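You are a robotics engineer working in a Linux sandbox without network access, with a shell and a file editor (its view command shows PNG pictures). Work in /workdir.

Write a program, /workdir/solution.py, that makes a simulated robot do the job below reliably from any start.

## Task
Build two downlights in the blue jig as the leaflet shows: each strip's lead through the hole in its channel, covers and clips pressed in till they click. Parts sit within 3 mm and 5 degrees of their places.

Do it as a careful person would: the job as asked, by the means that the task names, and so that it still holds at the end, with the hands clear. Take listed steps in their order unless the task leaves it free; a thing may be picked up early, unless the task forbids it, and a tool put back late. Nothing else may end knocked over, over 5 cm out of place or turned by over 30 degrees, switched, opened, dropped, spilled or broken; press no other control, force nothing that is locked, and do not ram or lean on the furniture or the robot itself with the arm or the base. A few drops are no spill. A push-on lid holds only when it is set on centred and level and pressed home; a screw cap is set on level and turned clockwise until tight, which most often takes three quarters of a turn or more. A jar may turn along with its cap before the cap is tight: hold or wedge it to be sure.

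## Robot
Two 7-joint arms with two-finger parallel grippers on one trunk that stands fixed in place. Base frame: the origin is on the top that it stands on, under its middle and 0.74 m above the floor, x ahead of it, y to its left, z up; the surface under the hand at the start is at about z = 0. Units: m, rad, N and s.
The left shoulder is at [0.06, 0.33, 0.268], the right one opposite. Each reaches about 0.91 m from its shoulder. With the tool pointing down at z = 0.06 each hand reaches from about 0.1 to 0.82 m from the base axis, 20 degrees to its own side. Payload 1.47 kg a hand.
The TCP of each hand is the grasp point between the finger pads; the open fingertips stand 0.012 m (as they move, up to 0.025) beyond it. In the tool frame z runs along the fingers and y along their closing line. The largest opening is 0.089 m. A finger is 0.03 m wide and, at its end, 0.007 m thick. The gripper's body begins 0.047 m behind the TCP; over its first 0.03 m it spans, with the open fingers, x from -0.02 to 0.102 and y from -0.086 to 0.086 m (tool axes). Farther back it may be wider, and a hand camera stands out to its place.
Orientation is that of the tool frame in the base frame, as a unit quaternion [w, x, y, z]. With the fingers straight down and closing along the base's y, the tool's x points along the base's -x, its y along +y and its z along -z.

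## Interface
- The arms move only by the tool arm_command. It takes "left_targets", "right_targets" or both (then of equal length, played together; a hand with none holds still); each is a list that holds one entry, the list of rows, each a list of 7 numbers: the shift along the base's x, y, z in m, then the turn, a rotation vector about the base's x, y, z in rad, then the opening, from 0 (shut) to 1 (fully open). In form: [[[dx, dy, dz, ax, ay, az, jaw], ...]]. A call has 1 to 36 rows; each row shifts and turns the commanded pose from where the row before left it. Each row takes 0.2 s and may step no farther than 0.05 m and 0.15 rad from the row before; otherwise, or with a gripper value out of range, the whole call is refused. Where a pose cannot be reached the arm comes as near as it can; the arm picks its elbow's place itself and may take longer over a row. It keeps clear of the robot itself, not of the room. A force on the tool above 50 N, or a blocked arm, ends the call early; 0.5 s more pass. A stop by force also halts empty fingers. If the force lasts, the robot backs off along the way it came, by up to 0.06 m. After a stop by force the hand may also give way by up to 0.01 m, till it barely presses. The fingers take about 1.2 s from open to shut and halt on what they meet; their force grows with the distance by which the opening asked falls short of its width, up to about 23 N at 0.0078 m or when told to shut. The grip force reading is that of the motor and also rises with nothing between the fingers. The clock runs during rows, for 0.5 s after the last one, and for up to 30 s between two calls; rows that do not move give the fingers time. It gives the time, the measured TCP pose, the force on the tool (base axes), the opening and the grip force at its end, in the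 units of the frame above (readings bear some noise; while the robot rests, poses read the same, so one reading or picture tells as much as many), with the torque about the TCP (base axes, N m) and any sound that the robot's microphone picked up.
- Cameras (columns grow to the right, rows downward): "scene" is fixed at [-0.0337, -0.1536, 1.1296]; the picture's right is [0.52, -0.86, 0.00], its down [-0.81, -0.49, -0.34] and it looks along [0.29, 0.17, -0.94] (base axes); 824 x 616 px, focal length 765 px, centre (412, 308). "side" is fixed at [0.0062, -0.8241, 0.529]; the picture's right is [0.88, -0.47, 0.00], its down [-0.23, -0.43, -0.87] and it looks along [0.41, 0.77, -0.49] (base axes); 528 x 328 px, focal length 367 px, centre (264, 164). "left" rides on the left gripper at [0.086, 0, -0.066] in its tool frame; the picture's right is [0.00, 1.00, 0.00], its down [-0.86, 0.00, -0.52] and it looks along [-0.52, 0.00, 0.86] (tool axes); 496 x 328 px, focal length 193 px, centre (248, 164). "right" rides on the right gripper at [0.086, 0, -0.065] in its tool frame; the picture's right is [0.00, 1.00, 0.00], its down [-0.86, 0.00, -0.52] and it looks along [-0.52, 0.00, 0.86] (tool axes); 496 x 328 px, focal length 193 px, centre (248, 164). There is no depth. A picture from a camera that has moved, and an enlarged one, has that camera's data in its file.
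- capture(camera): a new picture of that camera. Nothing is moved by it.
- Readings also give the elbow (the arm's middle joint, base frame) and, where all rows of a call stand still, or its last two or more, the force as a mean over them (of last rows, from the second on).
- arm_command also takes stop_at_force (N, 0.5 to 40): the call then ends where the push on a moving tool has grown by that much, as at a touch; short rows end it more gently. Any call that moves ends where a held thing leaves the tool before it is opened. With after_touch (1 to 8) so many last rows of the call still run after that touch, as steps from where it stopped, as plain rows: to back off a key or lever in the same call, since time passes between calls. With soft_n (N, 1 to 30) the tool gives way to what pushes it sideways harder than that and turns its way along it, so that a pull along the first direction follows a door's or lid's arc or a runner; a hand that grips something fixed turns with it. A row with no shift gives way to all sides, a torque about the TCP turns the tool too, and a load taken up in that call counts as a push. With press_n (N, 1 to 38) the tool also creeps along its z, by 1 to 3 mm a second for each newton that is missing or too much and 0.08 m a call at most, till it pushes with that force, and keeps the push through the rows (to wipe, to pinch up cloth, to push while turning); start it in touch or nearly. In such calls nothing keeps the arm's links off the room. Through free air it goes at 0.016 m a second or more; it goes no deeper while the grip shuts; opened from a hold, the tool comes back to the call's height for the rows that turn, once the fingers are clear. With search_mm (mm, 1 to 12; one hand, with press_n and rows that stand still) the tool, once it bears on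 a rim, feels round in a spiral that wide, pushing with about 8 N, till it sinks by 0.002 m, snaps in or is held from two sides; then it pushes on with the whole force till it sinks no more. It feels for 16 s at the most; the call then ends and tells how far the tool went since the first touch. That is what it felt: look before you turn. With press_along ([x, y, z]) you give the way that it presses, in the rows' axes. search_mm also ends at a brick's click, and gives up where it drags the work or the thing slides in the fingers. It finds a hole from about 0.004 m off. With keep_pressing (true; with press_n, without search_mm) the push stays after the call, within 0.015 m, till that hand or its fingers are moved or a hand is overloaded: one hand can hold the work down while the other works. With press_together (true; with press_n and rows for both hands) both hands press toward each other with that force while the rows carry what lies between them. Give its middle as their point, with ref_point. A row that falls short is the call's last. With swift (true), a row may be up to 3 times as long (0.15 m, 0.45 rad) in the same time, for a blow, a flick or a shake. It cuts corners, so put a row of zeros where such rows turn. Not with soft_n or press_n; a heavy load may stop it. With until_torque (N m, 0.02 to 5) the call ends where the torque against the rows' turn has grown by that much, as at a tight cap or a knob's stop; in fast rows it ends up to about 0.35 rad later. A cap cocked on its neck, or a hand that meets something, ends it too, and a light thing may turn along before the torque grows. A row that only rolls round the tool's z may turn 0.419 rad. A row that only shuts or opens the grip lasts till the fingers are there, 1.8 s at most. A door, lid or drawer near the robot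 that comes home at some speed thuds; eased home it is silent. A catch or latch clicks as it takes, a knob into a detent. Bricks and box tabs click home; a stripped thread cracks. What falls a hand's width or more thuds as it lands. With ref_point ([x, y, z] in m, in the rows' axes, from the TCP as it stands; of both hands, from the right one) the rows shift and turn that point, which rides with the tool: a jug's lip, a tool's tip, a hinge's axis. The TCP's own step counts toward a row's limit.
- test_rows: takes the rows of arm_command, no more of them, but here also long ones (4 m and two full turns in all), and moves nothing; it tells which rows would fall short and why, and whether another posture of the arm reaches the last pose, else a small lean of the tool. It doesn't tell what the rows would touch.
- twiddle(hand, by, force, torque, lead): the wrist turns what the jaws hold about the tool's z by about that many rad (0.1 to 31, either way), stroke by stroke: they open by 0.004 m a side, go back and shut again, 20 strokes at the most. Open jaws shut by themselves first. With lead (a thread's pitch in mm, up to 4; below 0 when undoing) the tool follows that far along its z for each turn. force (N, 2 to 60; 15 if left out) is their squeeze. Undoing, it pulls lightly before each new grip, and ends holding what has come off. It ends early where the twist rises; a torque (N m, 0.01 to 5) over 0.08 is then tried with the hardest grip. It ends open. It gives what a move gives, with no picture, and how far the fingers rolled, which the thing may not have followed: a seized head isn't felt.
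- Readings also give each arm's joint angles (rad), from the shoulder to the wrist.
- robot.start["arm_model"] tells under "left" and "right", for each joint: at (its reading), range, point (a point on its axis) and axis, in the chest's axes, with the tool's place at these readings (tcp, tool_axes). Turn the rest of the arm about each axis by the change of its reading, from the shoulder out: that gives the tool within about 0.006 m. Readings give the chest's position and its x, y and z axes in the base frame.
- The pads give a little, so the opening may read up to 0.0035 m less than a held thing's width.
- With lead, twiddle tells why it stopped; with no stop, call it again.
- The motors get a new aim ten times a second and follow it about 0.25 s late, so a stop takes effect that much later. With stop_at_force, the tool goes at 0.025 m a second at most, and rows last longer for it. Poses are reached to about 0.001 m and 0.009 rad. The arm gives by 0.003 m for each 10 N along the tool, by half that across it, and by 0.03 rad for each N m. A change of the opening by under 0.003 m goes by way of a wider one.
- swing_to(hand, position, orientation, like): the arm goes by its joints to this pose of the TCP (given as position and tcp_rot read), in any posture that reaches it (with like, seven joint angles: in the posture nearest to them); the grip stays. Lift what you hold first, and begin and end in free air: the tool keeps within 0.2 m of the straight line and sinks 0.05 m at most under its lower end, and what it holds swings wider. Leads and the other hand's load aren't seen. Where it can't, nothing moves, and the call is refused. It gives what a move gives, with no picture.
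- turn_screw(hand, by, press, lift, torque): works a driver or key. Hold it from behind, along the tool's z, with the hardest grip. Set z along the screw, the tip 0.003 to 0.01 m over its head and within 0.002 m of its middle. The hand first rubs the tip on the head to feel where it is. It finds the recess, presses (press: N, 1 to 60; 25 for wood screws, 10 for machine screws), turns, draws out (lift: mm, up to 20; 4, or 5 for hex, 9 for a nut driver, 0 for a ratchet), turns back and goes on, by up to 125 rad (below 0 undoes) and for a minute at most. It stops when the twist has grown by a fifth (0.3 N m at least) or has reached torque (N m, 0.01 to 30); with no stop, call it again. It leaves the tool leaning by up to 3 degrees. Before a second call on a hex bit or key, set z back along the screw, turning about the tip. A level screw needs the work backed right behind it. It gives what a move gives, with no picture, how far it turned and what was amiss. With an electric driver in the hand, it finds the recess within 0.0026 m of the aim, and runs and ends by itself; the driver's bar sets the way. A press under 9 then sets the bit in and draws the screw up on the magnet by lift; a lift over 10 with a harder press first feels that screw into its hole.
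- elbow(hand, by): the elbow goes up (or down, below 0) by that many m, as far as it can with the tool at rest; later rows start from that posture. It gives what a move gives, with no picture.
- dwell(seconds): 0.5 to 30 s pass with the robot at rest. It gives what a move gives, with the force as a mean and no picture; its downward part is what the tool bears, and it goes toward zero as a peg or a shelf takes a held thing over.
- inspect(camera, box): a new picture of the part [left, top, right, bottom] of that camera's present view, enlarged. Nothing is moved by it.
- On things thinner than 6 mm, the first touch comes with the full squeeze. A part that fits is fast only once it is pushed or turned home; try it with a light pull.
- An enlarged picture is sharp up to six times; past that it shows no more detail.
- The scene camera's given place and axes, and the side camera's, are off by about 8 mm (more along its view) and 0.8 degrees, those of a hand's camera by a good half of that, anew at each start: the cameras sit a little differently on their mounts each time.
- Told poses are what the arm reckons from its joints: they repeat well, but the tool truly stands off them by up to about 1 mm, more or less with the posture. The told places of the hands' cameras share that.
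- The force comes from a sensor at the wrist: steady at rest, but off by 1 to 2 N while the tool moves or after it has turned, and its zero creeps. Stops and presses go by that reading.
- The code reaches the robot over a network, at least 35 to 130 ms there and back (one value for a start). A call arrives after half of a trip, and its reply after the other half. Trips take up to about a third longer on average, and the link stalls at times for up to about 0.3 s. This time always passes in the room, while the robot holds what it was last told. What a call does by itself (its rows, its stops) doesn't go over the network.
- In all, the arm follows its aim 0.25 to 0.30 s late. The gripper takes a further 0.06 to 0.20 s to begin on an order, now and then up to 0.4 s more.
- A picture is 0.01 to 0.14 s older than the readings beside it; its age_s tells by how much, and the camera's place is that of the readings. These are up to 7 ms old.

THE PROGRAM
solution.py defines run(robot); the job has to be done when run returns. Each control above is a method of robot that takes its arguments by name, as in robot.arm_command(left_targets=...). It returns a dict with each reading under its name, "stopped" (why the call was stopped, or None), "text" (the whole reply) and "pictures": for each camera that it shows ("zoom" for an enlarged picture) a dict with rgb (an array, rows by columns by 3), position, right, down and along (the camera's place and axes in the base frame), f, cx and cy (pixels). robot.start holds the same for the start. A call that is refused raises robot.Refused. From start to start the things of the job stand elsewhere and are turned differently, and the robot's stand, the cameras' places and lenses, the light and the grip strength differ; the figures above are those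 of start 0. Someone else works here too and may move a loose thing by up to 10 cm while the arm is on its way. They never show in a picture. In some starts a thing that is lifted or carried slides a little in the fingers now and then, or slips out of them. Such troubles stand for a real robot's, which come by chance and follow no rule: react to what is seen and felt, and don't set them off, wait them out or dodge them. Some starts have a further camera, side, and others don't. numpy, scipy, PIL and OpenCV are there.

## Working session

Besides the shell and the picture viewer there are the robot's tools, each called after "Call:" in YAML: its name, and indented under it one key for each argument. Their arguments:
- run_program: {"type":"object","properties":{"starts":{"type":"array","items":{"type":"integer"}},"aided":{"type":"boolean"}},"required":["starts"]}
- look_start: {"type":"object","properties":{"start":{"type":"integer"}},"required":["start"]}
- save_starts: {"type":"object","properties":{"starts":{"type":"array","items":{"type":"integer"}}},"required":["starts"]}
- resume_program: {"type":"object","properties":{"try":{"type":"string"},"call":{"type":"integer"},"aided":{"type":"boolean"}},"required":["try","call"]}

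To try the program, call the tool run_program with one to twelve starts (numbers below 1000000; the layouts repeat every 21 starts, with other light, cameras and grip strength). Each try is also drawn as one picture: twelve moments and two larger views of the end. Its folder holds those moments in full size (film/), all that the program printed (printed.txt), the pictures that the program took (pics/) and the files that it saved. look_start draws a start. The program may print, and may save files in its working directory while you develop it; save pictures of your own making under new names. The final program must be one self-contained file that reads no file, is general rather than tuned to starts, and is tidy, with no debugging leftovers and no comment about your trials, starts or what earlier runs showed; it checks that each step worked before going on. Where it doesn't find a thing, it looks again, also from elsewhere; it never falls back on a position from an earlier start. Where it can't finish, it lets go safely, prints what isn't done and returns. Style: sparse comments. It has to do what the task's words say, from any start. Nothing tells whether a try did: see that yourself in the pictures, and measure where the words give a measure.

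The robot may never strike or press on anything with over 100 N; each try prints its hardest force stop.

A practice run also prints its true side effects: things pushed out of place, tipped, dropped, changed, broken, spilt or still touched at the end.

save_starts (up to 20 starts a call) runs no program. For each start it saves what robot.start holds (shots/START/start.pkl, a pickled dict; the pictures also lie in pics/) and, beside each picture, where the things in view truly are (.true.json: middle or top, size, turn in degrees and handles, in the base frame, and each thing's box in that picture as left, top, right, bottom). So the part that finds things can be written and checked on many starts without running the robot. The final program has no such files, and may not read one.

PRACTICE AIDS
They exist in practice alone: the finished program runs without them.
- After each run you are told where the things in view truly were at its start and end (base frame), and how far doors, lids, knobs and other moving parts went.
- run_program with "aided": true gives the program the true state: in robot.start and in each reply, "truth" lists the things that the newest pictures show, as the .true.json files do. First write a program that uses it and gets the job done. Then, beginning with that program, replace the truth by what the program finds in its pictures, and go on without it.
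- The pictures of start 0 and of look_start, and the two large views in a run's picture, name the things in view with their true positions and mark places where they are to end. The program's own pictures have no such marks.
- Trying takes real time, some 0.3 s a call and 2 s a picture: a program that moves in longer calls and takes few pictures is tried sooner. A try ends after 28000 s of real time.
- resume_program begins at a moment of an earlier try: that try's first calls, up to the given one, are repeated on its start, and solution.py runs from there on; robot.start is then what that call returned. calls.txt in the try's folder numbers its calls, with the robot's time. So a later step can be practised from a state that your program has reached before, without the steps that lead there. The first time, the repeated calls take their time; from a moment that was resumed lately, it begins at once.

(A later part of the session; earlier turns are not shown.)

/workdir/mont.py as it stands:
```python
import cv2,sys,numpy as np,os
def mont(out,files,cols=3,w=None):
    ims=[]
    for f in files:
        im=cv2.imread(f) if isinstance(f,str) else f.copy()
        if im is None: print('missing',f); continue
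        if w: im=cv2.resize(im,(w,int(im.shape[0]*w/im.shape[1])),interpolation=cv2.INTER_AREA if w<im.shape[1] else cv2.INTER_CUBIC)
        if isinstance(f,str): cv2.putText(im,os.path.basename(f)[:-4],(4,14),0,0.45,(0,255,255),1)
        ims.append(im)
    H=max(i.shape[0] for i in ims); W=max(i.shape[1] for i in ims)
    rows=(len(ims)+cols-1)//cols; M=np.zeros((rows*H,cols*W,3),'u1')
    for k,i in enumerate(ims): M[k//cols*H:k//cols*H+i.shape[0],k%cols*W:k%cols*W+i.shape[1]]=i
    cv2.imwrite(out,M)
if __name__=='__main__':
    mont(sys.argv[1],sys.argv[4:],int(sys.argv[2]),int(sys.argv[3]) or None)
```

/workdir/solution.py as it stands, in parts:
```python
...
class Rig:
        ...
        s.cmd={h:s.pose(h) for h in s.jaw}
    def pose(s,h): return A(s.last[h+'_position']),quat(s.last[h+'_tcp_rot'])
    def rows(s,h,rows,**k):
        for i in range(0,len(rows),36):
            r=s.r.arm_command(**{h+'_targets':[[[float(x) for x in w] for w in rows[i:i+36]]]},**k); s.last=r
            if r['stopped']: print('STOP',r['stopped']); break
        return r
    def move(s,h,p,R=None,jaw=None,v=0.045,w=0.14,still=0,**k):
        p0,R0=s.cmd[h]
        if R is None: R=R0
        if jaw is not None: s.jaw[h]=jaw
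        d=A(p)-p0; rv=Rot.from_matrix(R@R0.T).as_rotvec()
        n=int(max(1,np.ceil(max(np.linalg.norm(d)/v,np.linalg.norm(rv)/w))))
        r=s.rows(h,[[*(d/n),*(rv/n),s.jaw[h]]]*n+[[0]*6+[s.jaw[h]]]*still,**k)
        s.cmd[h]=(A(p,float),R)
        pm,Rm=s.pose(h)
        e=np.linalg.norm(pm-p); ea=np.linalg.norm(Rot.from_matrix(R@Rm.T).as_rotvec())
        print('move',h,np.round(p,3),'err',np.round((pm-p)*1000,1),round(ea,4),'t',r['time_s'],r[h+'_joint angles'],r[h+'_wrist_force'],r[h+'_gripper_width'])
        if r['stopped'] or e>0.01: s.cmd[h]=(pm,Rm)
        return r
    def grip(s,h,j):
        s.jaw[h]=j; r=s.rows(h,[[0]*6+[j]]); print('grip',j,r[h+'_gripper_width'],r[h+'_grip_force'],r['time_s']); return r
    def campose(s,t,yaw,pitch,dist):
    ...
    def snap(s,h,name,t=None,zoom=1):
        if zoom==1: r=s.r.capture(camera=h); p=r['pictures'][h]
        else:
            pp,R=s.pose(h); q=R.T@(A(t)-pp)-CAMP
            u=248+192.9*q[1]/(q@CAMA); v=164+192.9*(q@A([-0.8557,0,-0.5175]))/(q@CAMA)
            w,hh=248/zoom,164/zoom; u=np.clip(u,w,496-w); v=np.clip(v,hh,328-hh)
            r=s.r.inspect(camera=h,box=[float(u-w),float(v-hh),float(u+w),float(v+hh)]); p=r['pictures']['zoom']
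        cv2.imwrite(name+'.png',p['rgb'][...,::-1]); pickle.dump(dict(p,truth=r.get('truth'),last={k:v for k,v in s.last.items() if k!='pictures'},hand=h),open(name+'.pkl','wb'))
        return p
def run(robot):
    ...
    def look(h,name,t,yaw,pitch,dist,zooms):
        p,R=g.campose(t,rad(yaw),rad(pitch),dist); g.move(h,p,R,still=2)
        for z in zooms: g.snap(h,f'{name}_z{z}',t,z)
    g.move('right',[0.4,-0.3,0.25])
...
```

View /workdir/v/a.png

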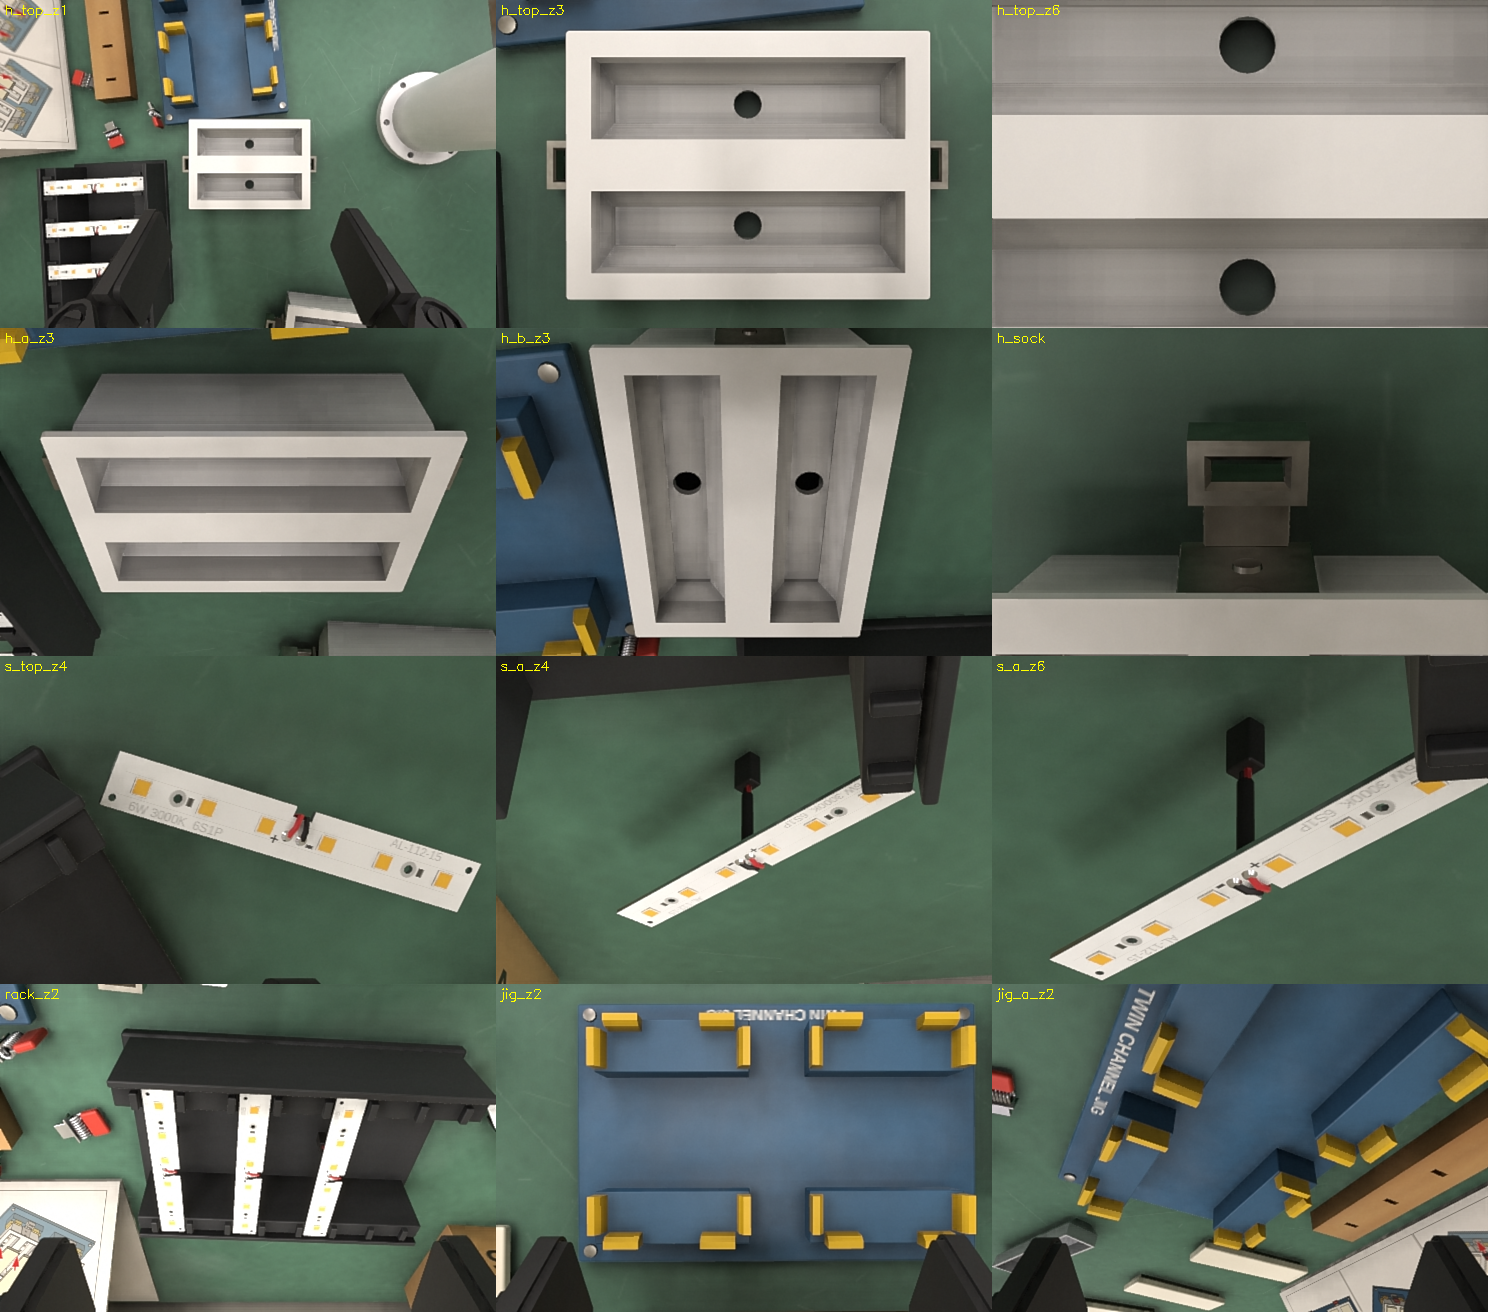

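View /workdir/v/b.png

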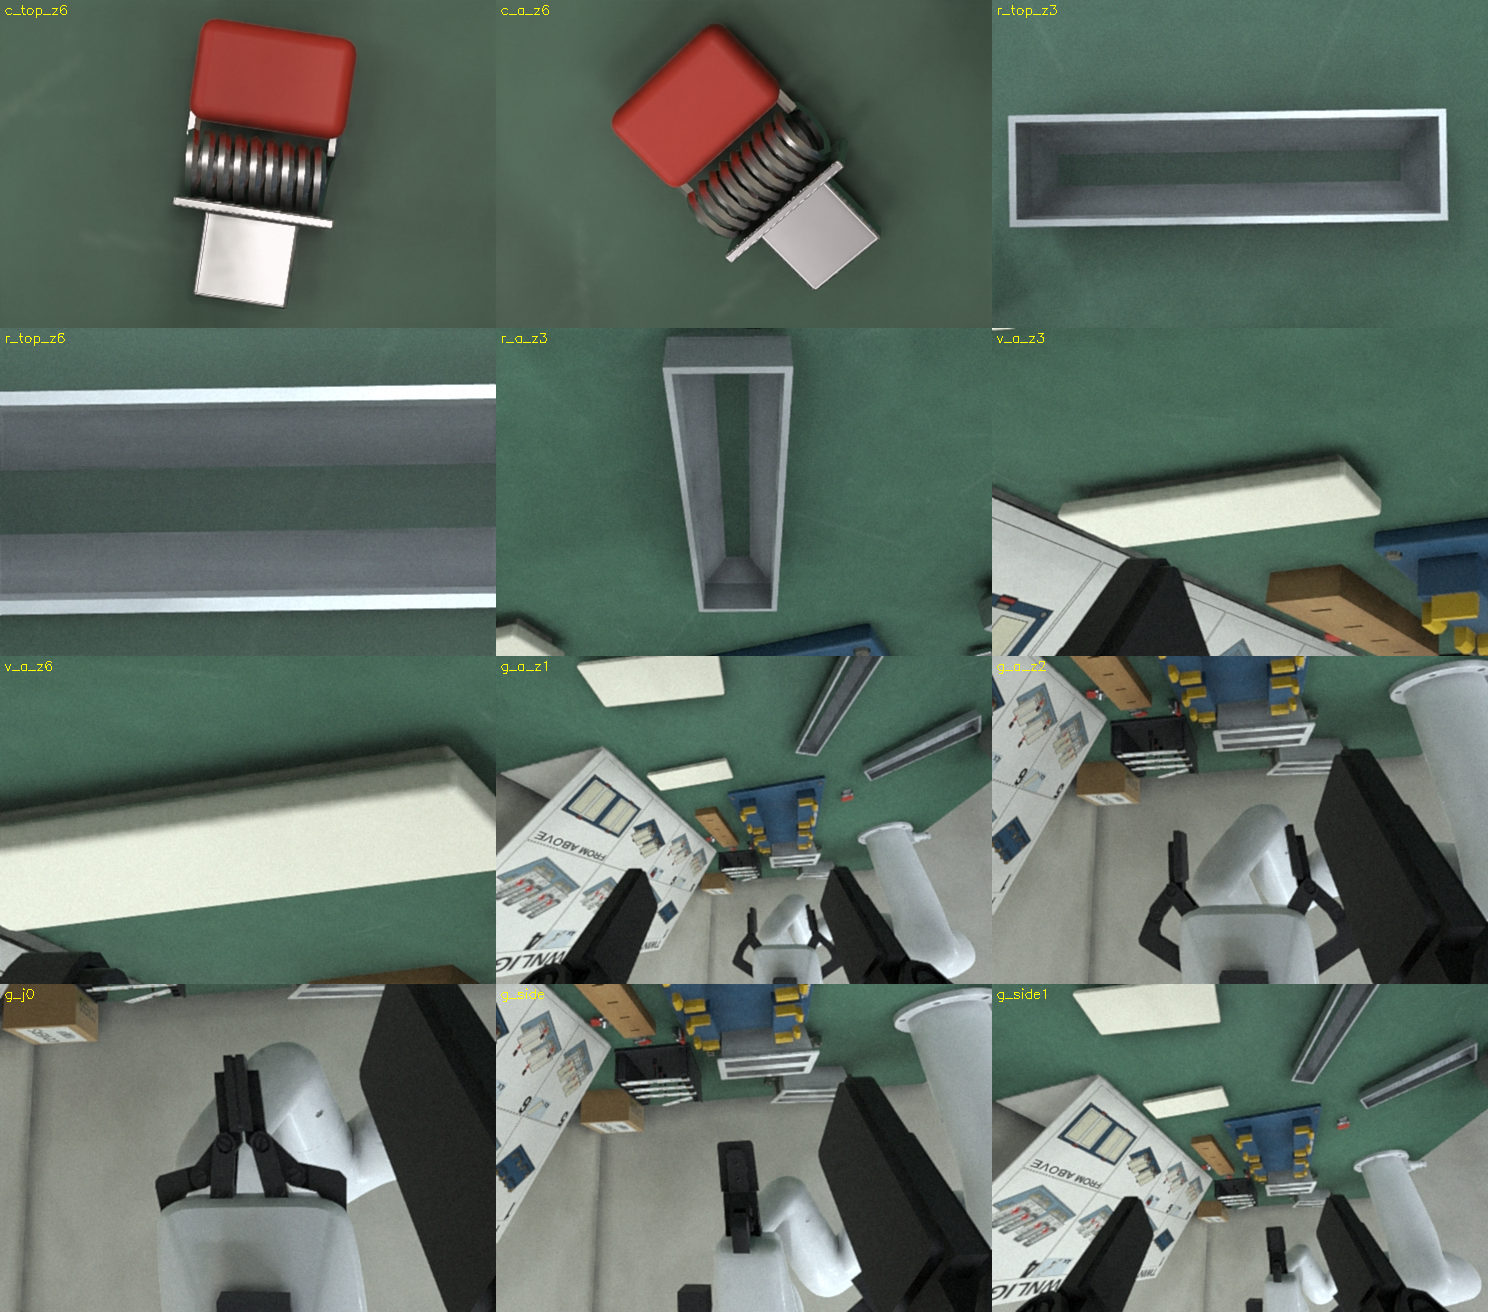

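```bash
cd /workdir; cat > truth.py <<'EOF'
import json,glob,numpy as np
def truth(i):
    out={}
    for f in glob.glob(f'/workdir/shots/{i}/pics/*.true.json'):
        for t in json.load(open(f))['things']: out[(t['name'],tuple(t['centre']))]=t
    return list(out.values())
if __name__=='__main__':
    other={}
    for i in range(20):
        T=truth(i); s=''
        for t in T:
            c=t['centre']; n=t['name'].split()[-1]
            r=np.hypot(c[0]-.06,abs(c[1])-.33); r0=np.hypot(c[0],c[1])
            if n not in('housing','strip','reflector','cover','clip'): other.setdefault(t['name'],[]).append((i,t)); continue
            if t['tilt']!=(90 if n=='clip' else 0) or (n=='clip' and c[2]>.006): s+=f" {n}[t{t['tilt']} z{c[2]}]"
            if r<.19: s+=f" {n}(r{r:.3f} {c[0]},{c[1]},{t['yaw']:.0f})"
            if r0<.15 or c[0]>.56: s+=f" {n}<{c[0]},{c[1]}>"
        print(i,len(T),s)
    for k,v in other.items(): print(k,len(v),v[0])
EOF
python3 truth.py
```

```text
0 16  strip[t55 z0.024] reflector(r0.148 0.198,-0.383,-74) clip[t108 z0.008] cover(r0.137 0.061,-0.193,-84) clip[t63 z0.011]
1 16  reflector<0.136,0.005> reflector(r0.143 0.151,-0.22,80)
2 16  strip<0.587,0.294> reflector<0.126,-0.054> cover(r0.140 0.181,-0.4,175) clip[t101 z0.011]
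3 16  clip(r0.148 0.098,0.187,-18) clip[t78 z0.008]
4 16  reflector(r0.180 0.134,0.166,78) reflector(r0.143 0.181,-0.253,81) clip<0.625,0.47>
5 16  reflector<0.106,-0.047> strip[t82 z0.013]
6 16  reflector(r0.167 0.187,-0.221,2) reflector(r0.190 0.222,-0.429,-176) reflector(r0.187 0.247,-0.33,-13) clip[t90 z0.01] clip[t119 z0.013]
7 16  strip[t82 z0.005] reflector(r0.150 0.143,-0.455,-14) clip[t81 z0.008]
8 16  reflector(r0.179 0.212,-0.236,8) housing(r0.166 0.2,0.42,-82) reflector(r0.157 0.216,-0.316,7) reflector(r0.174 0.211,-0.417,67) clip<0.129,0.048>
9 16  strip[t82 z0.013] reflector(r0.173 0.159,-0.188,-96) clip(r0.103 0.142,0.392,-85) clip[t90 z0.015] cover(r0.156 0.21,-0.373,-25) clip[t124 z0.014]
10 16  reflector(r0.171 0.209,-0.246,2) reflector(r0.158 0.217,-0.311,-3) reflector(r0.162 0.21,-0.392,-7) clip[t90 z0.015] clip[t90 z0.009]
11 16  housing(r0.186 0.234,0.264,11) reflector(r0.187 0.139,-0.161,36) strip[t74 z0.008] clip[t109 z0.008]
12 16  housing[t1 z0.025] reflector<0.122,-0.038> reflector(r0.161 0.207,-0.265,7) reflector(r0.100 0.069,-0.43,-13) clip<0.609,0.16>
13 16  housing(r0.190 0.249,0.348,-2) reflector(r0.164 0.1,-0.171,112) reflector(r0.156 0.215,-0.343,114) clip(r0.176 0.168,0.191,171)
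14 16  clip[t133 z0.014]
15 16  strip[t69 z0.01] reflector(r0.163 0.107,-0.174,30) reflector(r0.172 0.213,-0.251,88) clip[t76 z0.009]
16 16  strip<0.609,0.35> strip[t82 z0.005] reflector(r0.153 0.199,-0.266,7) reflector(r0.145 0.19,-0.394,72)
17 16  reflector(r0.149 0.192,-0.261,25) housing(r0.173 0.231,0.354,12) reflector(r0.185 0.241,-0.369,1) strip[t72 z0.009] clip[t90 z0.015] clip[t116 z0.015]
18 16  clip[t67 z0.008]
19 16  reflector(r0.176 0.226,-0.387,168) housing(r0.181 0.234,0.28,-119) clip[t90 z0.015]
```

```bash
cd /workdir; mkdir -p src; cat > src/a_math.py <<'EOF'
"""Builds two twin-channel downlights in the jig: housings, strips, reflectors, covers, clips."""
import itertools
import math

import cv2
import numpy as np

cv2.setNumThreads(1)

MM = 0.001
DEG = math.pi / 180
HANDS = ("left", "right")
EX, EY, EZ = np.eye(3)


# ---------------------------------------------------------------- poses

def norm(v):
    return math.sqrt(float(np.dot(v, v)))


def unit(v):
    return np.asarray(v, float) / norm(v)


def rot(vector):
    return cv2.Rodrigues(np.asarray(vector, float))[0]


def rotvec(matrix):
    v = 0.5 * np.array([matrix[2, 1] - matrix[1, 2], matrix[0, 2] - matrix[2, 0], matrix[1, 0] - matrix[0, 1]])
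    sin, cos = norm(v), (np.trace(matrix) - 1) / 2
    if sin > 1e-4:
        return v * math.atan2(sin, cos) / sin
    return v if cos > 0 else cv2.Rodrigues(np.ascontiguousarray(matrix))[0].ravel()


def pose(position=(0, 0, 0), rotation=None):
    T = np.eye(4)
    T[:3, 3] = position
    if rotation is not None:
        T[:3, :3] = rotation
    return T


def turn(axis, angle):
    return pose(rotation=rot(axis * angle))


def flat(x, y, z, yaw):
    return pose((x, y, z), rot(EZ * yaw))


def inv(T):
    return pose(-T[:3, :3].T @ T[:3, 3], T[:3, :3].T)


def apply(T, points):
    return np.asarray(points) @ T[:3, :3].T + T[:3, 3]


def raised(T, height):
    return pose(EZ * height) @ T


def yaw_of(T):
    return math.atan2(T[1, 0], T[0, 0])


def tilt_of(T):
    return math.acos(np.clip(T[2, 2], -1, 1))


def apart(A, B):
    return norm(A[:3, 3] - B[:3, 3]), norm(rotvec(A[:3, :3] @ B[:3, :3].T))


def from_quaternion(q):
    v = np.array(q[1:], float)
    return rot(v / max(norm(v), 1e-12) * 2 * math.atan2(norm(v), q[0]))


def to_quaternion(matrix):
    v = rotvec(matrix)
    angle = max(norm(v), 1e-12)
    return [math.cos(angle / 2), *(v / angle * math.sin(angle / 2)).tolist()]


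def wrap(angle):
    return (angle + math.pi) % (2 * math.pi) - math.pi


def cross(a, b):
    return a[..., [1, 2, 0]] * b[..., [2, 0, 1]] - a[..., [2, 0, 1]] * b[..., [1, 2, 0]]


HALF_TURN = turn(EZ, math.pi)
FINGERS_DOWN = turn(EY, math.pi)
EOF
cat > dev/kin0.py <<'EOF'

class Chain:
    def __init__(self, start, hand):
        model = start["arm_model"][hand]
        chest = pose(start["chest position"], np.array(start["chest axes"]).T)
        self.at = np.array(model["at"])
        self.low, self.high = np.array(model["range"]).T
        self.points = apply(chest, model["point"])
        self.axes = np.array([unit(chest[:3, :3] @ a) for a in model["axis"]])
        self.tool = chest @ pose(model["tcp"], rot(rotvec(np.array(model["tool_axes"]).T)))
        self.shoulder = self.points[0]

    def forward(self, q):
        R, t = np.eye(3), np.zeros(3)
        points, axes = np.empty((7, 3)), np.empty((7, 3))
        for i, change in enumerate(q - self.at):
            points[i], axes[i] = R @ self.points[i] + t, R @ self.axes[i]
            R = R @ rot(self.axes[i] * change)
            t = points[i] - R @ self.points[i]
        return pose(t, R) @ self.tool, points, axes

    def solve(self, goal, q, upright=0.0, steps=30):
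        q = np.array(q, float)
        for i in range(steps):
            T, points, axes = self.forward(q)
            error = np.r_[goal[:3, 3] - T[:3, 3], 0.3 * rotvec(goal[:3, :3] @ T[:3, :3].T)]
            if norm(error) < 3e-4 and (not upright or i > 8):
                q[::2] = wrap(q[::2])
                return q
            J = np.vstack([cross(axes, T[:3, 3] - points).T, 0.3 * axes.T])
            pull = np.zeros(7); pull[2] = -upright * q[2] * (i < 8)
            step = pull + J.T @ np.linalg.solve(J @ J.T + 1e-4 * np.eye(6), error - J @ pull)
            q += step * min(1, 0.6 / np.abs(step).max())
        return None

    def seed(self, goal):
        wrist = goal[:3, 3] - 0.247 * goal[:3, 2] - self.shoulder
        q = np.array([math.atan2(wrist[1], wrist[0]) * self.axes[0, 2], -0.2, 0, 2.1, 0, 1.24, 0])
        T, _, axes = self.forward(q)
        M = T[:3, :3].T @ goal[:3, :3]
        q[6] = math.atan2(M[1, 0] - M[0, 1], M[0, 0] + M[1, 1]) * (axes[6] @ T[:3, 2])
        return q

import time, pickle
A=np.array
MOUNT=pose([0.0865,0,-0.0655],np.array([[0,1,0],[-0.8557,0,-0.5175],[-0.5175,0,0.8557]]).T)
LOG=open('log.txt','w',buffering=1)
def log(*a): print(*a,file=LOG)
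def tip(w): return 0.120098-0.15+math.sqrt(0.055**2-(w/2-0.008997)**2)
class Rig:
    def __init__(s,robot):
        s.r=robot; s.last=robot.start; s.jaw={'left':1,'right':1}
        s.cmd={h:s.pose(h) for h in s.jaw}; s.ch={h:Chain(robot.start,h) for h in HANDS}
    def pose(s,h): return pose(s.last[h+'_position'],from_quaternion(s.last[h+'_tcp_rot']))
    def rep(s,tag,h,T):
        r=s.last; P=s.pose(h)
        log(tag,h,np.round(T[:3,3],4),'err',np.round((P[:3,3]-T[:3,3])*1000,1),round(apart(P,T)[1],4),'t',r['time_s'],np.round(r[h+'_joint angles'],2),r[h+'_wrist_force'],r[h+'_gripper_width'],r['stopped'] or '',{k:v for k,v in r.items() if k not in s.r.start and 'allow' not in k} or '')
    def rows(s,h,rows,**k):
        for i in range(0,len(rows),36):
            r=s.r.arm_command(**{h+'_targets':[[[float(x) for x in w] for w in rows[i:i+36]]]},**k); s.last=r
            if r['stopped']: break
        return r
    def move(s,h,T,jaw=None,v=0.03,w=0.14,still=0,**k):
        T0=s.cmd[h]
        if jaw is not None: s.jaw[h]=jaw
        d=T[:3,3]-T0[:3,3]; rv=rotvec(T[:3,:3]@T0[:3,:3].T)
        n=int(max(1,np.ceil(max(norm(d)/v,norm(rv)/w))))
        r=s.rows(h,[[*(d/n),*(rv/n),s.jaw[h]]]*n+[[0]*6+[s.jaw[h]]]*still,**k)
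        s.cmd[h]=T; s.rep('move',h,T)
        if r['stopped'] or apart(s.pose(h),T)[0]>0.01 or 'press_n' in k: s.cmd[h]=s.pose(h)
        return r
    def swing(s,h,T,seed=None):
        c=s.ch[h]; q=c.solve(T,c.seed(T) if seed is None else seed,0.7 if seed is None else 0)
        if q is None: log('noik',h,T[:3,3]); return False
        log('want',np.round(q,2))
        try: s.last=s.r.swing_to(hand=h,position=T[:3,3].tolist(),orientation=to_quaternion(T[:3,:3]),like=np.clip(q,c.low,c.high).tolist())
        except s.r.Refused as e: log('REFUSED',e); return False
        s.cmd[h]=T; s.rep('swing',h,T); return True
    def grip(s,h,j):
        s.jaw[h]=j; r=s.rows(h,[[0]*6+[j]]); log('grip',round(j,4),r[h+'_gripper_width'],r[h+'_grip_force'],r['time_s'],r[h+'_wrist_force']); return r
    def look(s,h,name,t,az,el,dist,zooms,roll=0):
        # camera stands at azimuth az, el from the vertical
        C=flat(*t,az*DEG)@turn(EY,el*DEG)@pose([0,0,dist],np.array([[0,-1,0],[-1,0,0],[0,0,-1.]]).T)@turn(EZ,roll*DEG)
        T=C@inv(MOUNT)
        if not s.swing(h,T): return
        s.move(h,T,still=2)
        for z in zooms: s.snap(h,f'{name}_z{z}',t,z)
    def snap(s,h,name,t=None,zoom=1):
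        if zoom==1: r=s.r.capture(camera=h); p=r['pictures'][h]
        else:
            q=apply(inv(s.pose(h)@MOUNT),t); u=248+192.9*q[0]/q[2]; v=164+192.9*q[1]/q[2]
            w,hh=248/zoom,164/zoom; u=np.clip(u,w,496-w); v=np.clip(v,hh,328-hh)
            r=s.r.inspect(camera=h,box=[float(u-w),float(v-hh),float(u+w),float(v+hh)]); p=r['pictures']['zoom']
        cv2.imwrite(name+'.png',p['rgb'][...,::-1]); pickle.dump(dict(p,truth=r.get('truth'),last={k:v for k,v in s.last.items() if k!='pictures'},hand=h),open(name+'.pkl','wb'))
        return p
EOF
cat src/a_math.py dev/kin0.py > solution.py; cat >> solution.py <<'EOF'
def down(x,y,z,az): return flat(x,y,z,az*DEG+math.pi)@FINGERS_DOWN
def run(robot):
    t0=time.time()
    g=Rig(robot)
    g.swing('right',down(0.35,-0.35,0.25,0))
    g.swing('left',down(0.35,0.3,0.25,0))
    H=[0.306,0.366,0.03]
    g.look('left','h_top',H,84,0,0.25,[3])
    g.look('left','h_a',H,84,45,0.25,[2.6])
    g.look('left','h_b',H,-6,45,0.25,[2])
    g.snap('left','h_sock',[0.387,0.357,0.02],6)
    g.look('left','h_c',H,-50,55,0.25,[2.4])
    g.snap('left','h_sock2',[0.387,0.357,0.02],6)
    g.look('left','h_sock3',[0.387,0.357,0.02],-6,5,0.17,[6])
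    g.look('left','h_d',H,-96,20,0.25,[2.8])
    R=[0.488,0.445,0.03]
    g.look('left','rack_a',R,0,0,0.25,[2])
    g.look('left','rack_b',R,-90,55,0.28,[2])
    g.look('left','rack_c',R,60,35,0.25,[2])
    J=[0.33,0.18,0.02]
    for i,(az,el) in enumerate([(0,0),(90,35),(-90,35),(-40,40),(-150,30),(40,25)]):
        g.look('left',f'jig_{i}',J,az,el,0.3,[1,2])
    g.look('left','holder',[0.475,0.17,0.02],-100,30,0.25,[1,2.5])
    # strip from the rack
    g.swing('left',down(0.488,0.42,0.15,-3)); g.grip('left',0.4)
    g.move('left',down(0.488+0.03,0.42-0.0015,0.054+0.02,-3),v=0.015); g.grip('left',0); g.move('left',raised(g.cmd['left'],0.1))
    g.snap('left','s_own',g.cmd['left'][:3,3]-EZ*0.02,2)
    def show(h,o,name,dz,zs,az0):
        y=0.05 if h=='left' else -0.05; s=1 if h=='left' else -1
        for az in (0,az0):
            g.swing(h,down(0.38,y,0.25,az))
            t=[0.38,y,0.25-dz]
            if az==0: g.look(o,f'{name}_{az}',t,-90*s,90,0.22,zs)
            else:
                g.move(h,g.cmd[h],still=2)
                for z in zs: g.snap(o,f'{name}_{az}_z{z}',t,z)
    show('left','right','s',0.03,[1,3,6],-90)
    g.swing('right',down(0.35,-0.3,0.25,0))
    g.swing('left',down(0.518,0.4185,0.15,-3)); g.move('left',down(0.518,0.4185,0.0745,-3),v=0.015); g.grip('left',0.3); g.move('left',raised(g.cmd['left'],0.15))
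    for name,p,az,zz in (('r',[0.256,-0.088],65,0.021+0.016),('v',[0.454,-0.026],-1,0.014+0.018)):
        g.swing('right',down(*p,0.15,az)); g.grip('right',0.6); g.move('right',down(*p,zz,az),v=0.015); g.grip('right',0); g.move('right',down(*p,0.15,az),still=2)
        g.snap('right',name+'_own',g.cmd['right'][:3,3]-EZ*0.02,1.6)
        show('right','left',name,0.025,[1,3,6],90)
        g.swing('left',down(0.35,0.3,0.25,0))
        g.swing('right',down(*p,0.15,az)); g.move('right',down(*p,zz+0.0005,az),v=0.015); g.grip('right',0.6); g.move('right',down(*p,0.15,az))
    for j in (0.8,0.6,0.5,0.4,0.3,0.2,0.1,0.05): g.grip('right',j)
    p=[0.198,0.106]; p=[0.198+0.002,0.106-0.01]
    g.swing('right',down(*p,0.15,102)); g.grip('right',0.4); g.move('right',down(*p,0.026,102),v=0.015); g.grip('right',0); g.move('right',down(*p,0.15,102),still=2)
    g.snap('right','c_own',g.cmd['right'][:3,3]-EZ*0.02,4)
    show('right','left','c',0.02,[1,6],90)
    print('REAL',time.time()-t0)
EOF
```

```text
(no output)
```

Call:
run_program:
  starts: [1]
  aided: true

```text
start 1: the program ran to its end; ended at 175 s after 146 calls; force stops 0; side effects: dl clip2 is still touched; picture: runs/004_start1/film.png
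truly, at the start (base frame, m): downlight housing middle [0.306, 0.366, 0.024], turned 174.0 degrees; wired led strip middle [0.486, 0.586, 0.02], turned 36.0 degrees; channel reflector middle [0.136, 0.005, 0.011], turned 33.0 degrees; wired led strip middle [0.49, 0.468, 0.034], turned -3.0 degrees; channel reflector middle [0.151, -0.22, 0.011], turned 80.0 degrees; downlight housing middle [0.223, 0.602, 0.024], turned -13.0 degrees; wired led strip middle [0.488, 0.42, 0.034], turned -3.0 degrees; channel reflector middle [0.256, -0.088, 0.011], turned -115.0 degrees; wired led strip middle [0.485, 0.372, 0.034], turned -3.0 degrees; channel reflector middle [0.252, -0.239, 0.011], turned -88.0 degrees; channel cover middle [0.454, -0.026, 0.007], turned -1.0 degrees; spring clip middle [0.518, 0.227, 0.005], turned 157.0 degrees; channel cover middle [0.423, -0.156, 0.007], turned 171.0 degrees; spring clip middle [0.489, 0.305, 0.005], turned -74.0 degrees; channel cover middle [0.414, -0.357, 0.007], turned 161.0 degrees; spring clip middle [0.198, 0.106, 0.005], turned -78.0 degrees
truly, at the end (base frame, m): downlight housing middle [0.306, 0.366, 0.024], turned 174.0 degrees; wired led strip middle [0.486, 0.586, 0.02], turned 36.0 degrees; channel reflector middle [0.136, 0.005, 0.011], turned 33.0 degrees; wired led strip middle [0.493, 0.471, 0.034], turned -3.0 degrees; channel reflector middle [0.151, -0.22, 0.011], turned 80.0 degrees; downlight housing middle [0.223, 0.602, 0.024], turned -13.0 degrees; wired led strip middle [0.492, 0.425, 0.034], turned -3.0 degrees; channel reflector middle [0.256, -0.088, 0.011], turned -115.0 degrees; wired led strip middle [0.489, 0.375, 0.034], turned -3.0 degrees; channel reflector middle [0.252, -0.239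, 0.011], turned -88.0 degrees; channel cover middle [0.454, -0.026, 0.007], turned -1.0 degrees; spring clip middle [0.518, 0.227, 0.005], turned 157.0 degrees; channel cover middle [0.423, -0.156, 0.007], turned 171.0 degrees; spring clip middle [0.489, 0.305, 0.005], turned -74.0 degrees; channel cover middle [0.414, -0.357, 0.007], turned 161.0 degrees; spring clip middle [0.38, -0.04, 0.229], turned 159.0 degrees
REAL 232.14862847328186
```

```bash
cd /workdir/runs/004_start1; grep -v '^want' log.txt | grep -v 'move.* 0.088[0-9]' | sed 's/  */ /g' | cut -c1-170 | awk 'NR>=12' | head -75; python3 ../../mont.py ../../v/a.png 3 0 s_own.png s_0_z3.png s_-90_z6.png r_own.png r_0_z3.png r_90_z6.png v_own.png v_0_z3.png v_90_z6.png c_own.png c_0_z6.png c_90_z6.png;  python3 ../../mont.py ../../v/b.png 3 0 h_c_z2.4.png h_sock2.png h_sock3_z6.png rack_a_z2.png rack_b_z2.png jig_2_z2.png holder_z2.5.png s_0_z1.png s_-90_z1.png
```

```text
swing left [0.2899 0.18 0.2192] err [-0.7 0.2 -0.3] 0.0046 t 37.7 [ 0.82 -1.12 0.04 3. -0.46 0.93 1.06] [-0.7, 0.1, -0.1] 0.0888 
swing left [0.33 0.2614 0.2062] err [-0.3 0.9 0.1] 0.0068 t 40.6 [ 0.18 -0.68 0.02 2.69 0.09 1.12 1.72] [0.0, -0.4, -0.1] 0.0888 
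swing left [0.33 0.0986 0.2062] err [ 0.4 -0.3 -0.4] 0.0043 t 45.6 [ 0.75 -0.33 -0.01 2.43 -0.06 1.08 -0.8 ] [-0.2, -0.1, 0.5] 0.0888 
swing left [0.4045 0.1175 0.1984] err [ 0.4 -0.1 0.3] 0.003 t 48.5 [ 0.59 -0.06 -0.03 2.17 -0.02 1.18 -0.13] [0.1, 0.1, -0.1] 0.0888 
swing left [0.2738 0.1476 0.2126] err [-0.1 -0.1 -0.5] 0.0036 t 52.7 [ 0.7 -0.66 -0. 2.66 0.02 1.14 -1.93] [0.2, 0.0, 0.3] 0.0888 
swing left [0.3666 0.2107 0.2175] err [0.3 0.3 0.2] 0.0037 t 58.3 [ 0.39 -0.52 0.04 2.56 -0.09 1.05 1.16] [-0.2, -0.2, 0.2] 0.0888 
swing left [0.4681 0.1308 0.1693] err [ 0.1 -0.6 -0.1] 0.0047 t 63.3 [ 0.48 0.02 -0.03 2.2 0.02 0.92 -1.31] [0.0, 0.2, 0.2] 0.0888 
swing left [0.488 0.42 0.15 ] err [-0.4 -0.2 -0.3] 0.0048 t 66.6 [ 0.13 -0. -0.34 2.28 0. 0.86 -0.26] [-0.5, 0.2, 0.5] 0.0888 
grip 0.4 0.0352 0.1 68.2 [-0.1, -0.1, 0.2]
move left [0.518 0.4185 0.074 ] err [ 0.8 -0.2 2. ] 0.0045 t 70.0 [ 0.12 0.24 -0.31 2.24 0.12 0.67 -0.33] [-2.6, -0.7, 6.0] 0.0352 
grip 0 0.0 21.9 71.6 [-0.7, 0.1, 7.9]
move left [0.518 0.4185 0.174 ] err [ 3. 0. -75.] 0.008 t 72.7 [ 0.12 0.19 -0.32 2.22 0.09 0.73 -0.31] [0.6, 0.1, 1.7] 0.0 stopped in row 3 (left hand): the held thing le
swing left [0.38 0.05 0.25] err [-0.9 -0.2 -0.2] 0.0049 t 74.8 [ 0.69 -0.16 0.03 2.15 0. 1.15 0.72] [-0.1, 0.0, 0.5] 0.0 
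swing right [ 0.38 -0.0692 0.2601] err [-0.1 0.6 -0. ] 0.003 t 77.0 [ 0.26 -0.38 -0. 2.59 1.24 1.06 1.09] [-1.2, -0.4, 1.3] 0.0888 
swing left [0.38 0.05 0.25] err [ 0.1 0.1 -0.4] 0.0035 t 81.1 [ 0.77 -0.16 -0.05 2.15 -0.01 1.15 -0.85] [0.1, -0.1, 0.4] 0.0 
move left [0.38 0.05 0.25] err [ 0.2 0.1 -0.5] 0.0035 t 82.3 [ 0.77 -0.16 -0.05 2.15 -0.01 1.15 -0.85] [-0.3, -0.1, 0.6] 0.0 {'left_mean force': [-0.19, -0.14, 0.44], 'ri
swing right [ 0.35 -0.3 0.25] err [ 0.4 -0.5 0. ] 0.0045 t 84.7 [ 0.1 -0.64 -0. 2.54 0. 1.24 0.1 ] [-2.1, -0.4, 1.1] 0.0888 
swing left [0.518 0.4185 0.15 ] err [ 0.7 -1. -0.3] 0.0004 t 87.3 [-0.19 0.09 0. 2.18 0. 0.88 -0.24] [-0.1, -0.2, 0.1] 0.0 
move left [0.518 0.4185 0.0745] err [ 1.1 -0.4 3.3] 0.002 t 89.1 [-0.19 0.22 0. 2.24 0. 0.68 -0.24] [-1.7, -0.3, 7.8] 0.0 
grip 0.3 0.0268 0.0 90.7 [-0.1, 0.3, 0.5]
move left [0.518 0.4185 0.2245] err [ 0.2 0.5 -0.4] 0.0004 t 93.1 [-0.19 -0. -0. 2.06 0. 1.09 -0.24] [0.0, 0.1, 0.4] 0.0268 
swing right [ 0.256 -0.088 0.15 ] err [-0.5 0.1 -0.2] 0.0035 t 94.8 [ 0.87 -0.44 0.02 2.7 0.01 0.88 -0.25] [-1.4, -0.4, 0.6] 0.0888 
grip 0.6 0.0528 0.0 96.2 [-1.8, -0.3, 0.8]
move right [ 0.256 -0.088 0.037] err [-0.4 -0.2 -0.1] 0.0035 t 98.4 [ 0.86 -0.09 0.04 2.81 0.01 0.42 -0.25] [-1.5, -0.5, 1.2] 0.0528 
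grip 0 0.0307 27.5 99.8 [-1.6, -0.3, 0.9]
move right [ 0.256 -0.088 0.15 ] err [-0.2 -0.2 0.1] 0.0053 t 101.6 [ 0.85 -0.44 0.04 2.7 0.02 0.88 -0.26] [-1.7, -0.3, 0.6] 0.0307 {'left_mean force': [0.07, 0.35, 0.18]
swing right [ 0.38 -0.05 0.25] err [ 0.3 -0.5 0.2] 0.0045 t 103.6 [ 0.68 -0.16 0.04 2.15 0.01 1.15 0.71] [-1.5, -0.1, 1.0] 0.0307 
swing left [0.38 0.0692 0.2651] err [ 0. -0.4 -0.7] 0.0057 t 105.9 [ 0.26 -0.39 -0. 2.59 1.24 1.06 1.11] [0.2, -0.1, 0.5] 0.0268 
move left [0.38 0.0692 0.2651] err [ 0.3 -0.2 -0.6] 0.0032 t 107.1 [ 0.26 -0.39 -0. 2.58 1.24 1.06 1.11] [-0.1, 0.5, 0.0] 0.0268 {'left_mean force': [0.01, 0.19, 0.23], '
swing right [ 0.38 -0.05 0.25] err [-0.3 -0.5 0.1] 0.006 t 110.0 [ 0.77 -0.16 -0.04 2.15 -0.01 1.15 -0.84] [-1.6, -0.4, 0.1] 0.0304 
move right [ 0.38 -0.05 0.25] err [-0.3 -0.5 0.1] 0.0035 t 111.3 [ 0.77 -0.16 -0.04 2.15 -0.01 1.15 -0.85] [-1.4, 0.0, 0.3] 0.0304 {'left_mean force': [0.12, 0.21, 0.24],
swing left [0.35 0.3 0.25] err [ 0.3 0.9 -0.2] 0.0045 t 113.7 [ 0.1 -0.64 -0. 2.54 0. 1.24 0.1 ] [-0.4, -0.1, 0.6] 0.0268 
swing right [ 0.256 -0.088 0.15 ] err [-0.5 0.2 0.4] 0.0046 t 115.2 [ 0.87 -0.45 0.03 2.71 0.01 0.88 -0.25] [-2.3, -0.5, 0.6] 0.0304 
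move right [ 0.256 -0.088 0.0375] err [-0.1 0.1 -0.6] 0.0045 t 117.4 [ 0.85 -0.1 0.04 2.82 0. 0.42 -0.24] [-1.6, -0.3, 1.4] 0.0304 
grip 0.6 0.0536 0.1 118.6 [-1.6, -0.2, 0.7]
move right [ 0.256 -0.088 0.15 ] err [-0.1 0.4 -0.6] 0.0045 t 120.0 [ 0.85 -0.44 0.04 2.71 0.03 0.88 -0.26] [-1.7, -0.2, 0.6] 0.0536 
swing right [ 0.454 -0.026 0.15 ] err [0.3 0.1 0. ] 0.0038 t 122.0 [ 0.67 0.18 -0.02 2.06 0. 0.9 0.67] [-2.3, -0.4, 0.9] 0.0536 
grip 0.6 0.0536 0.0 122.8 [-1.9, -0.5, 1.0]
move right [ 0.454 -0.026 0.032] err [ 0.2 0.1 -0.3] 0.0029 t 125.0 [ 0.66 0.4 -0.01 2.14 0.01 0.6 0.67] [-2.3, -0.4, 1.0] 0.0536 
grip 0 0.0367 28.3 126.3 [-2.2, -0.6, 1.4]
move right [ 0.454 -0.026 0.15 ] err [-0.1 0.2 -0.3] 0.0029 t 128.2 [ 0.66 0.18 -0. 2.06 0. 0.9 0.67] [-2.0, -0.1, 1.2] 0.0367 {'left_mean force': [-0.21, -0.16, 0.58], '
swing right [ 0.38 -0.05 0.25] err [0.4 0.3 0.8] 0.0035 t 129.4 [ 0.68 -0.16 0.04 2.15 0. 1.16 0.72] [-1.7, -0.3, 0.3] 0.0367 
swing left [0.38 0.0692 0.2651] err [ 0.2 -0.3 -0.9] 0.003 t 131.6 [ 0.26 -0.39 -0. 2.58 1.23 1.06 1.11] [0.2, 0.2, 0.2] 0.0268 
move left [0.38 0.0692 0.2651] err [ 0.1 -0.2 -0.9] 0.003 t 132.8 [ 0.26 -0.39 -0. 2.58 1.23 1.06 1.11] [0.2, 0.4, 0.2] 0.0268 {'left_mean force': [0.11, 0.32, 0.27], 'ri
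swing right [ 0.38 -0.05 0.25] err [ 0.3 -0.2 -0.3] 0.0032 t 135.6 [ 0.76 -0.16 -0.04 2.15 -0.01 1.15 -0.84] [-1.3, -0.2, 0.3] 0.0367 
move right [ 0.38 -0.05 0.25] err [ 0.3 -0.1 -0.1] 0.0032 t 136.8 [ 0.76 -0.16 -0.04 2.15 -0.01 1.15 -0.84] [-1.5, -0.3, 0.1] 0.0367 {'left_mean force': [0.06, 0.15, 0.25
swing left [0.35 0.3 0.25] err [-0.2 0.3 -0.3] 0.0035 t 139.4 [ 0.1 -0.65 0. 2.54 0. 1.24 0.1 ] [-0.1, -0.3, 0.5] 0.0268 
swing right [ 0.454 -0.026 0.15 ] err [ 0.1 -0.1 -0.3] 0.0025 t 141.9 [ 0.7 0.18 -0.05 2.05 0.01 0.91 0.66] [-2.3, -0.4, 1.0] 0.0367 
move right [ 0.454 -0.026 0.0325] err [ 0. 0.2 -0.2] 0.004 t 144.1 [ 0.64 0.4 0.02 2.13 -0.01 0.61 0.68] [-2.3, -0.7, 0.9] 0.0367 
grip 0.6 0.0528 0.1 145.4 [-2.1, -0.3, 0.9]
move right [ 0.454 -0.026 0.15 ] err [ 0. -0.3 -0.4] 0.004 t 146.8 [ 0.63 0.18 0.03 2.06 -0. 0.91 0.67] [-2.1, -0.8, 0.7] 0.0528 
grip 0.8 0.0708 0.0 148.0 [-2.2, -0.6, 1.1]
grip 0.6 0.0528 0.2 149.2 [-2.0, -0.5, 1.1]
grip 0.5 0.0439 0.1 150.4 [-2.0, -0.8, 1.1]
grip 0.4 0.036 0.0 151.4 [-2.2, -0.7, 0.9]
grip 0.3 0.0268 0.0 152.6 [-2.4, -0.7, 0.9]
grip 0.2 0.018 0.0 153.8 [-2.2, -0.4, 1.0]
grip 0.1 0.0079 0.0 154.8 [-2.2, -0.4, 1.4]
grip 0.05 0.004 0.1 156.2 [-2.0, -0.5, 1.1]
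swing right [0.2 0.096 0.15 ] err [-0.8 0.3 0.1] 0.0063 t 158.3 [ 1.08 0.03 0.18 2.24 -0.01 0.87 -0.51] [-1.2, -0.3, 0.6] 0.004 
grip 0.4 0.0352 0.0 159.7 [-1.3, -0.4, 0.8]
move right [0.2 0.096 0.026] err [-0.2 -0.1 -0.1] 0.0061 t 162.1 [ 1.08 0.3 0.17 2.33 -0.11 0.52 -0.44] [-1.6, -0.6, 0.7] 0.0352 
grip 0 0.0199 27.9 163.5 [-1.6, -0.4, 0.6]
move right [0.2 0.096 0.15 ] err [-0.4 -0.7 0. ] 0.0003 t 165.5 [ 1.03 0.03 0.22 2.25 -0.01 0.87 -0.52] [-1.4, -0.1, 0.3] 0.0199 {'left_mean force': [-0.48, -0.08, 0.51],
swing right [ 0.38 -0.05 0.25] err [0.4 0.1 0.6] 0.004 t 167.8 [ 0.7 -0.16 0.02 2.15 0. 1.15 0.72] [-2.1, -0.4, 0.8] 0.0199 
swing left [0.38 0.0692 0.2701] err [ 0.5 0. -0.5] 0.0015 t 170.0 [ 0.26 -0.4 0. 2.58 1.23 1.08 1.12] [0.3, 0.1, 0.1] 0.0268 
move left [0.38 0.0692 0.2701] err [ 0.6 0. -0.2] 0.0016 t 171.2 [ 0.26 -0.4 0. 2.58 1.23 1.08 1.12] [0.2, 0.0, 0.5] 0.0268 {'left_mean force': [0.22, -0.19, 0.43], 'righ
swing right [ 0.38 -0.05 0.25] err [-0.4 0. -0.1] 0.0035 t 173.9 [ 0.78 -0.16 -0.06 2.15 -0.01 1.15 -0.84] [-1.7, 0.0, 0.6] 0.0199 
move right [ 0.38 -0.05 0.25] err [-0.4 0. -0.1] 0.0035 t 175.2 [ 0.78 -0.16 -0.06 2.15 -0.01 1.15 -0.84] [-1.5, -0.1, 0.8] 0.0199 {'left_mean force': [0.15, 0.0, 0.45], 
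missing h_sock3_z6.png[ WARN:0@0.017] global loadsave.cpp:275 findDecoder imread_('h_sock3_z6.png'): can't open/read file: check file path/integrity
```

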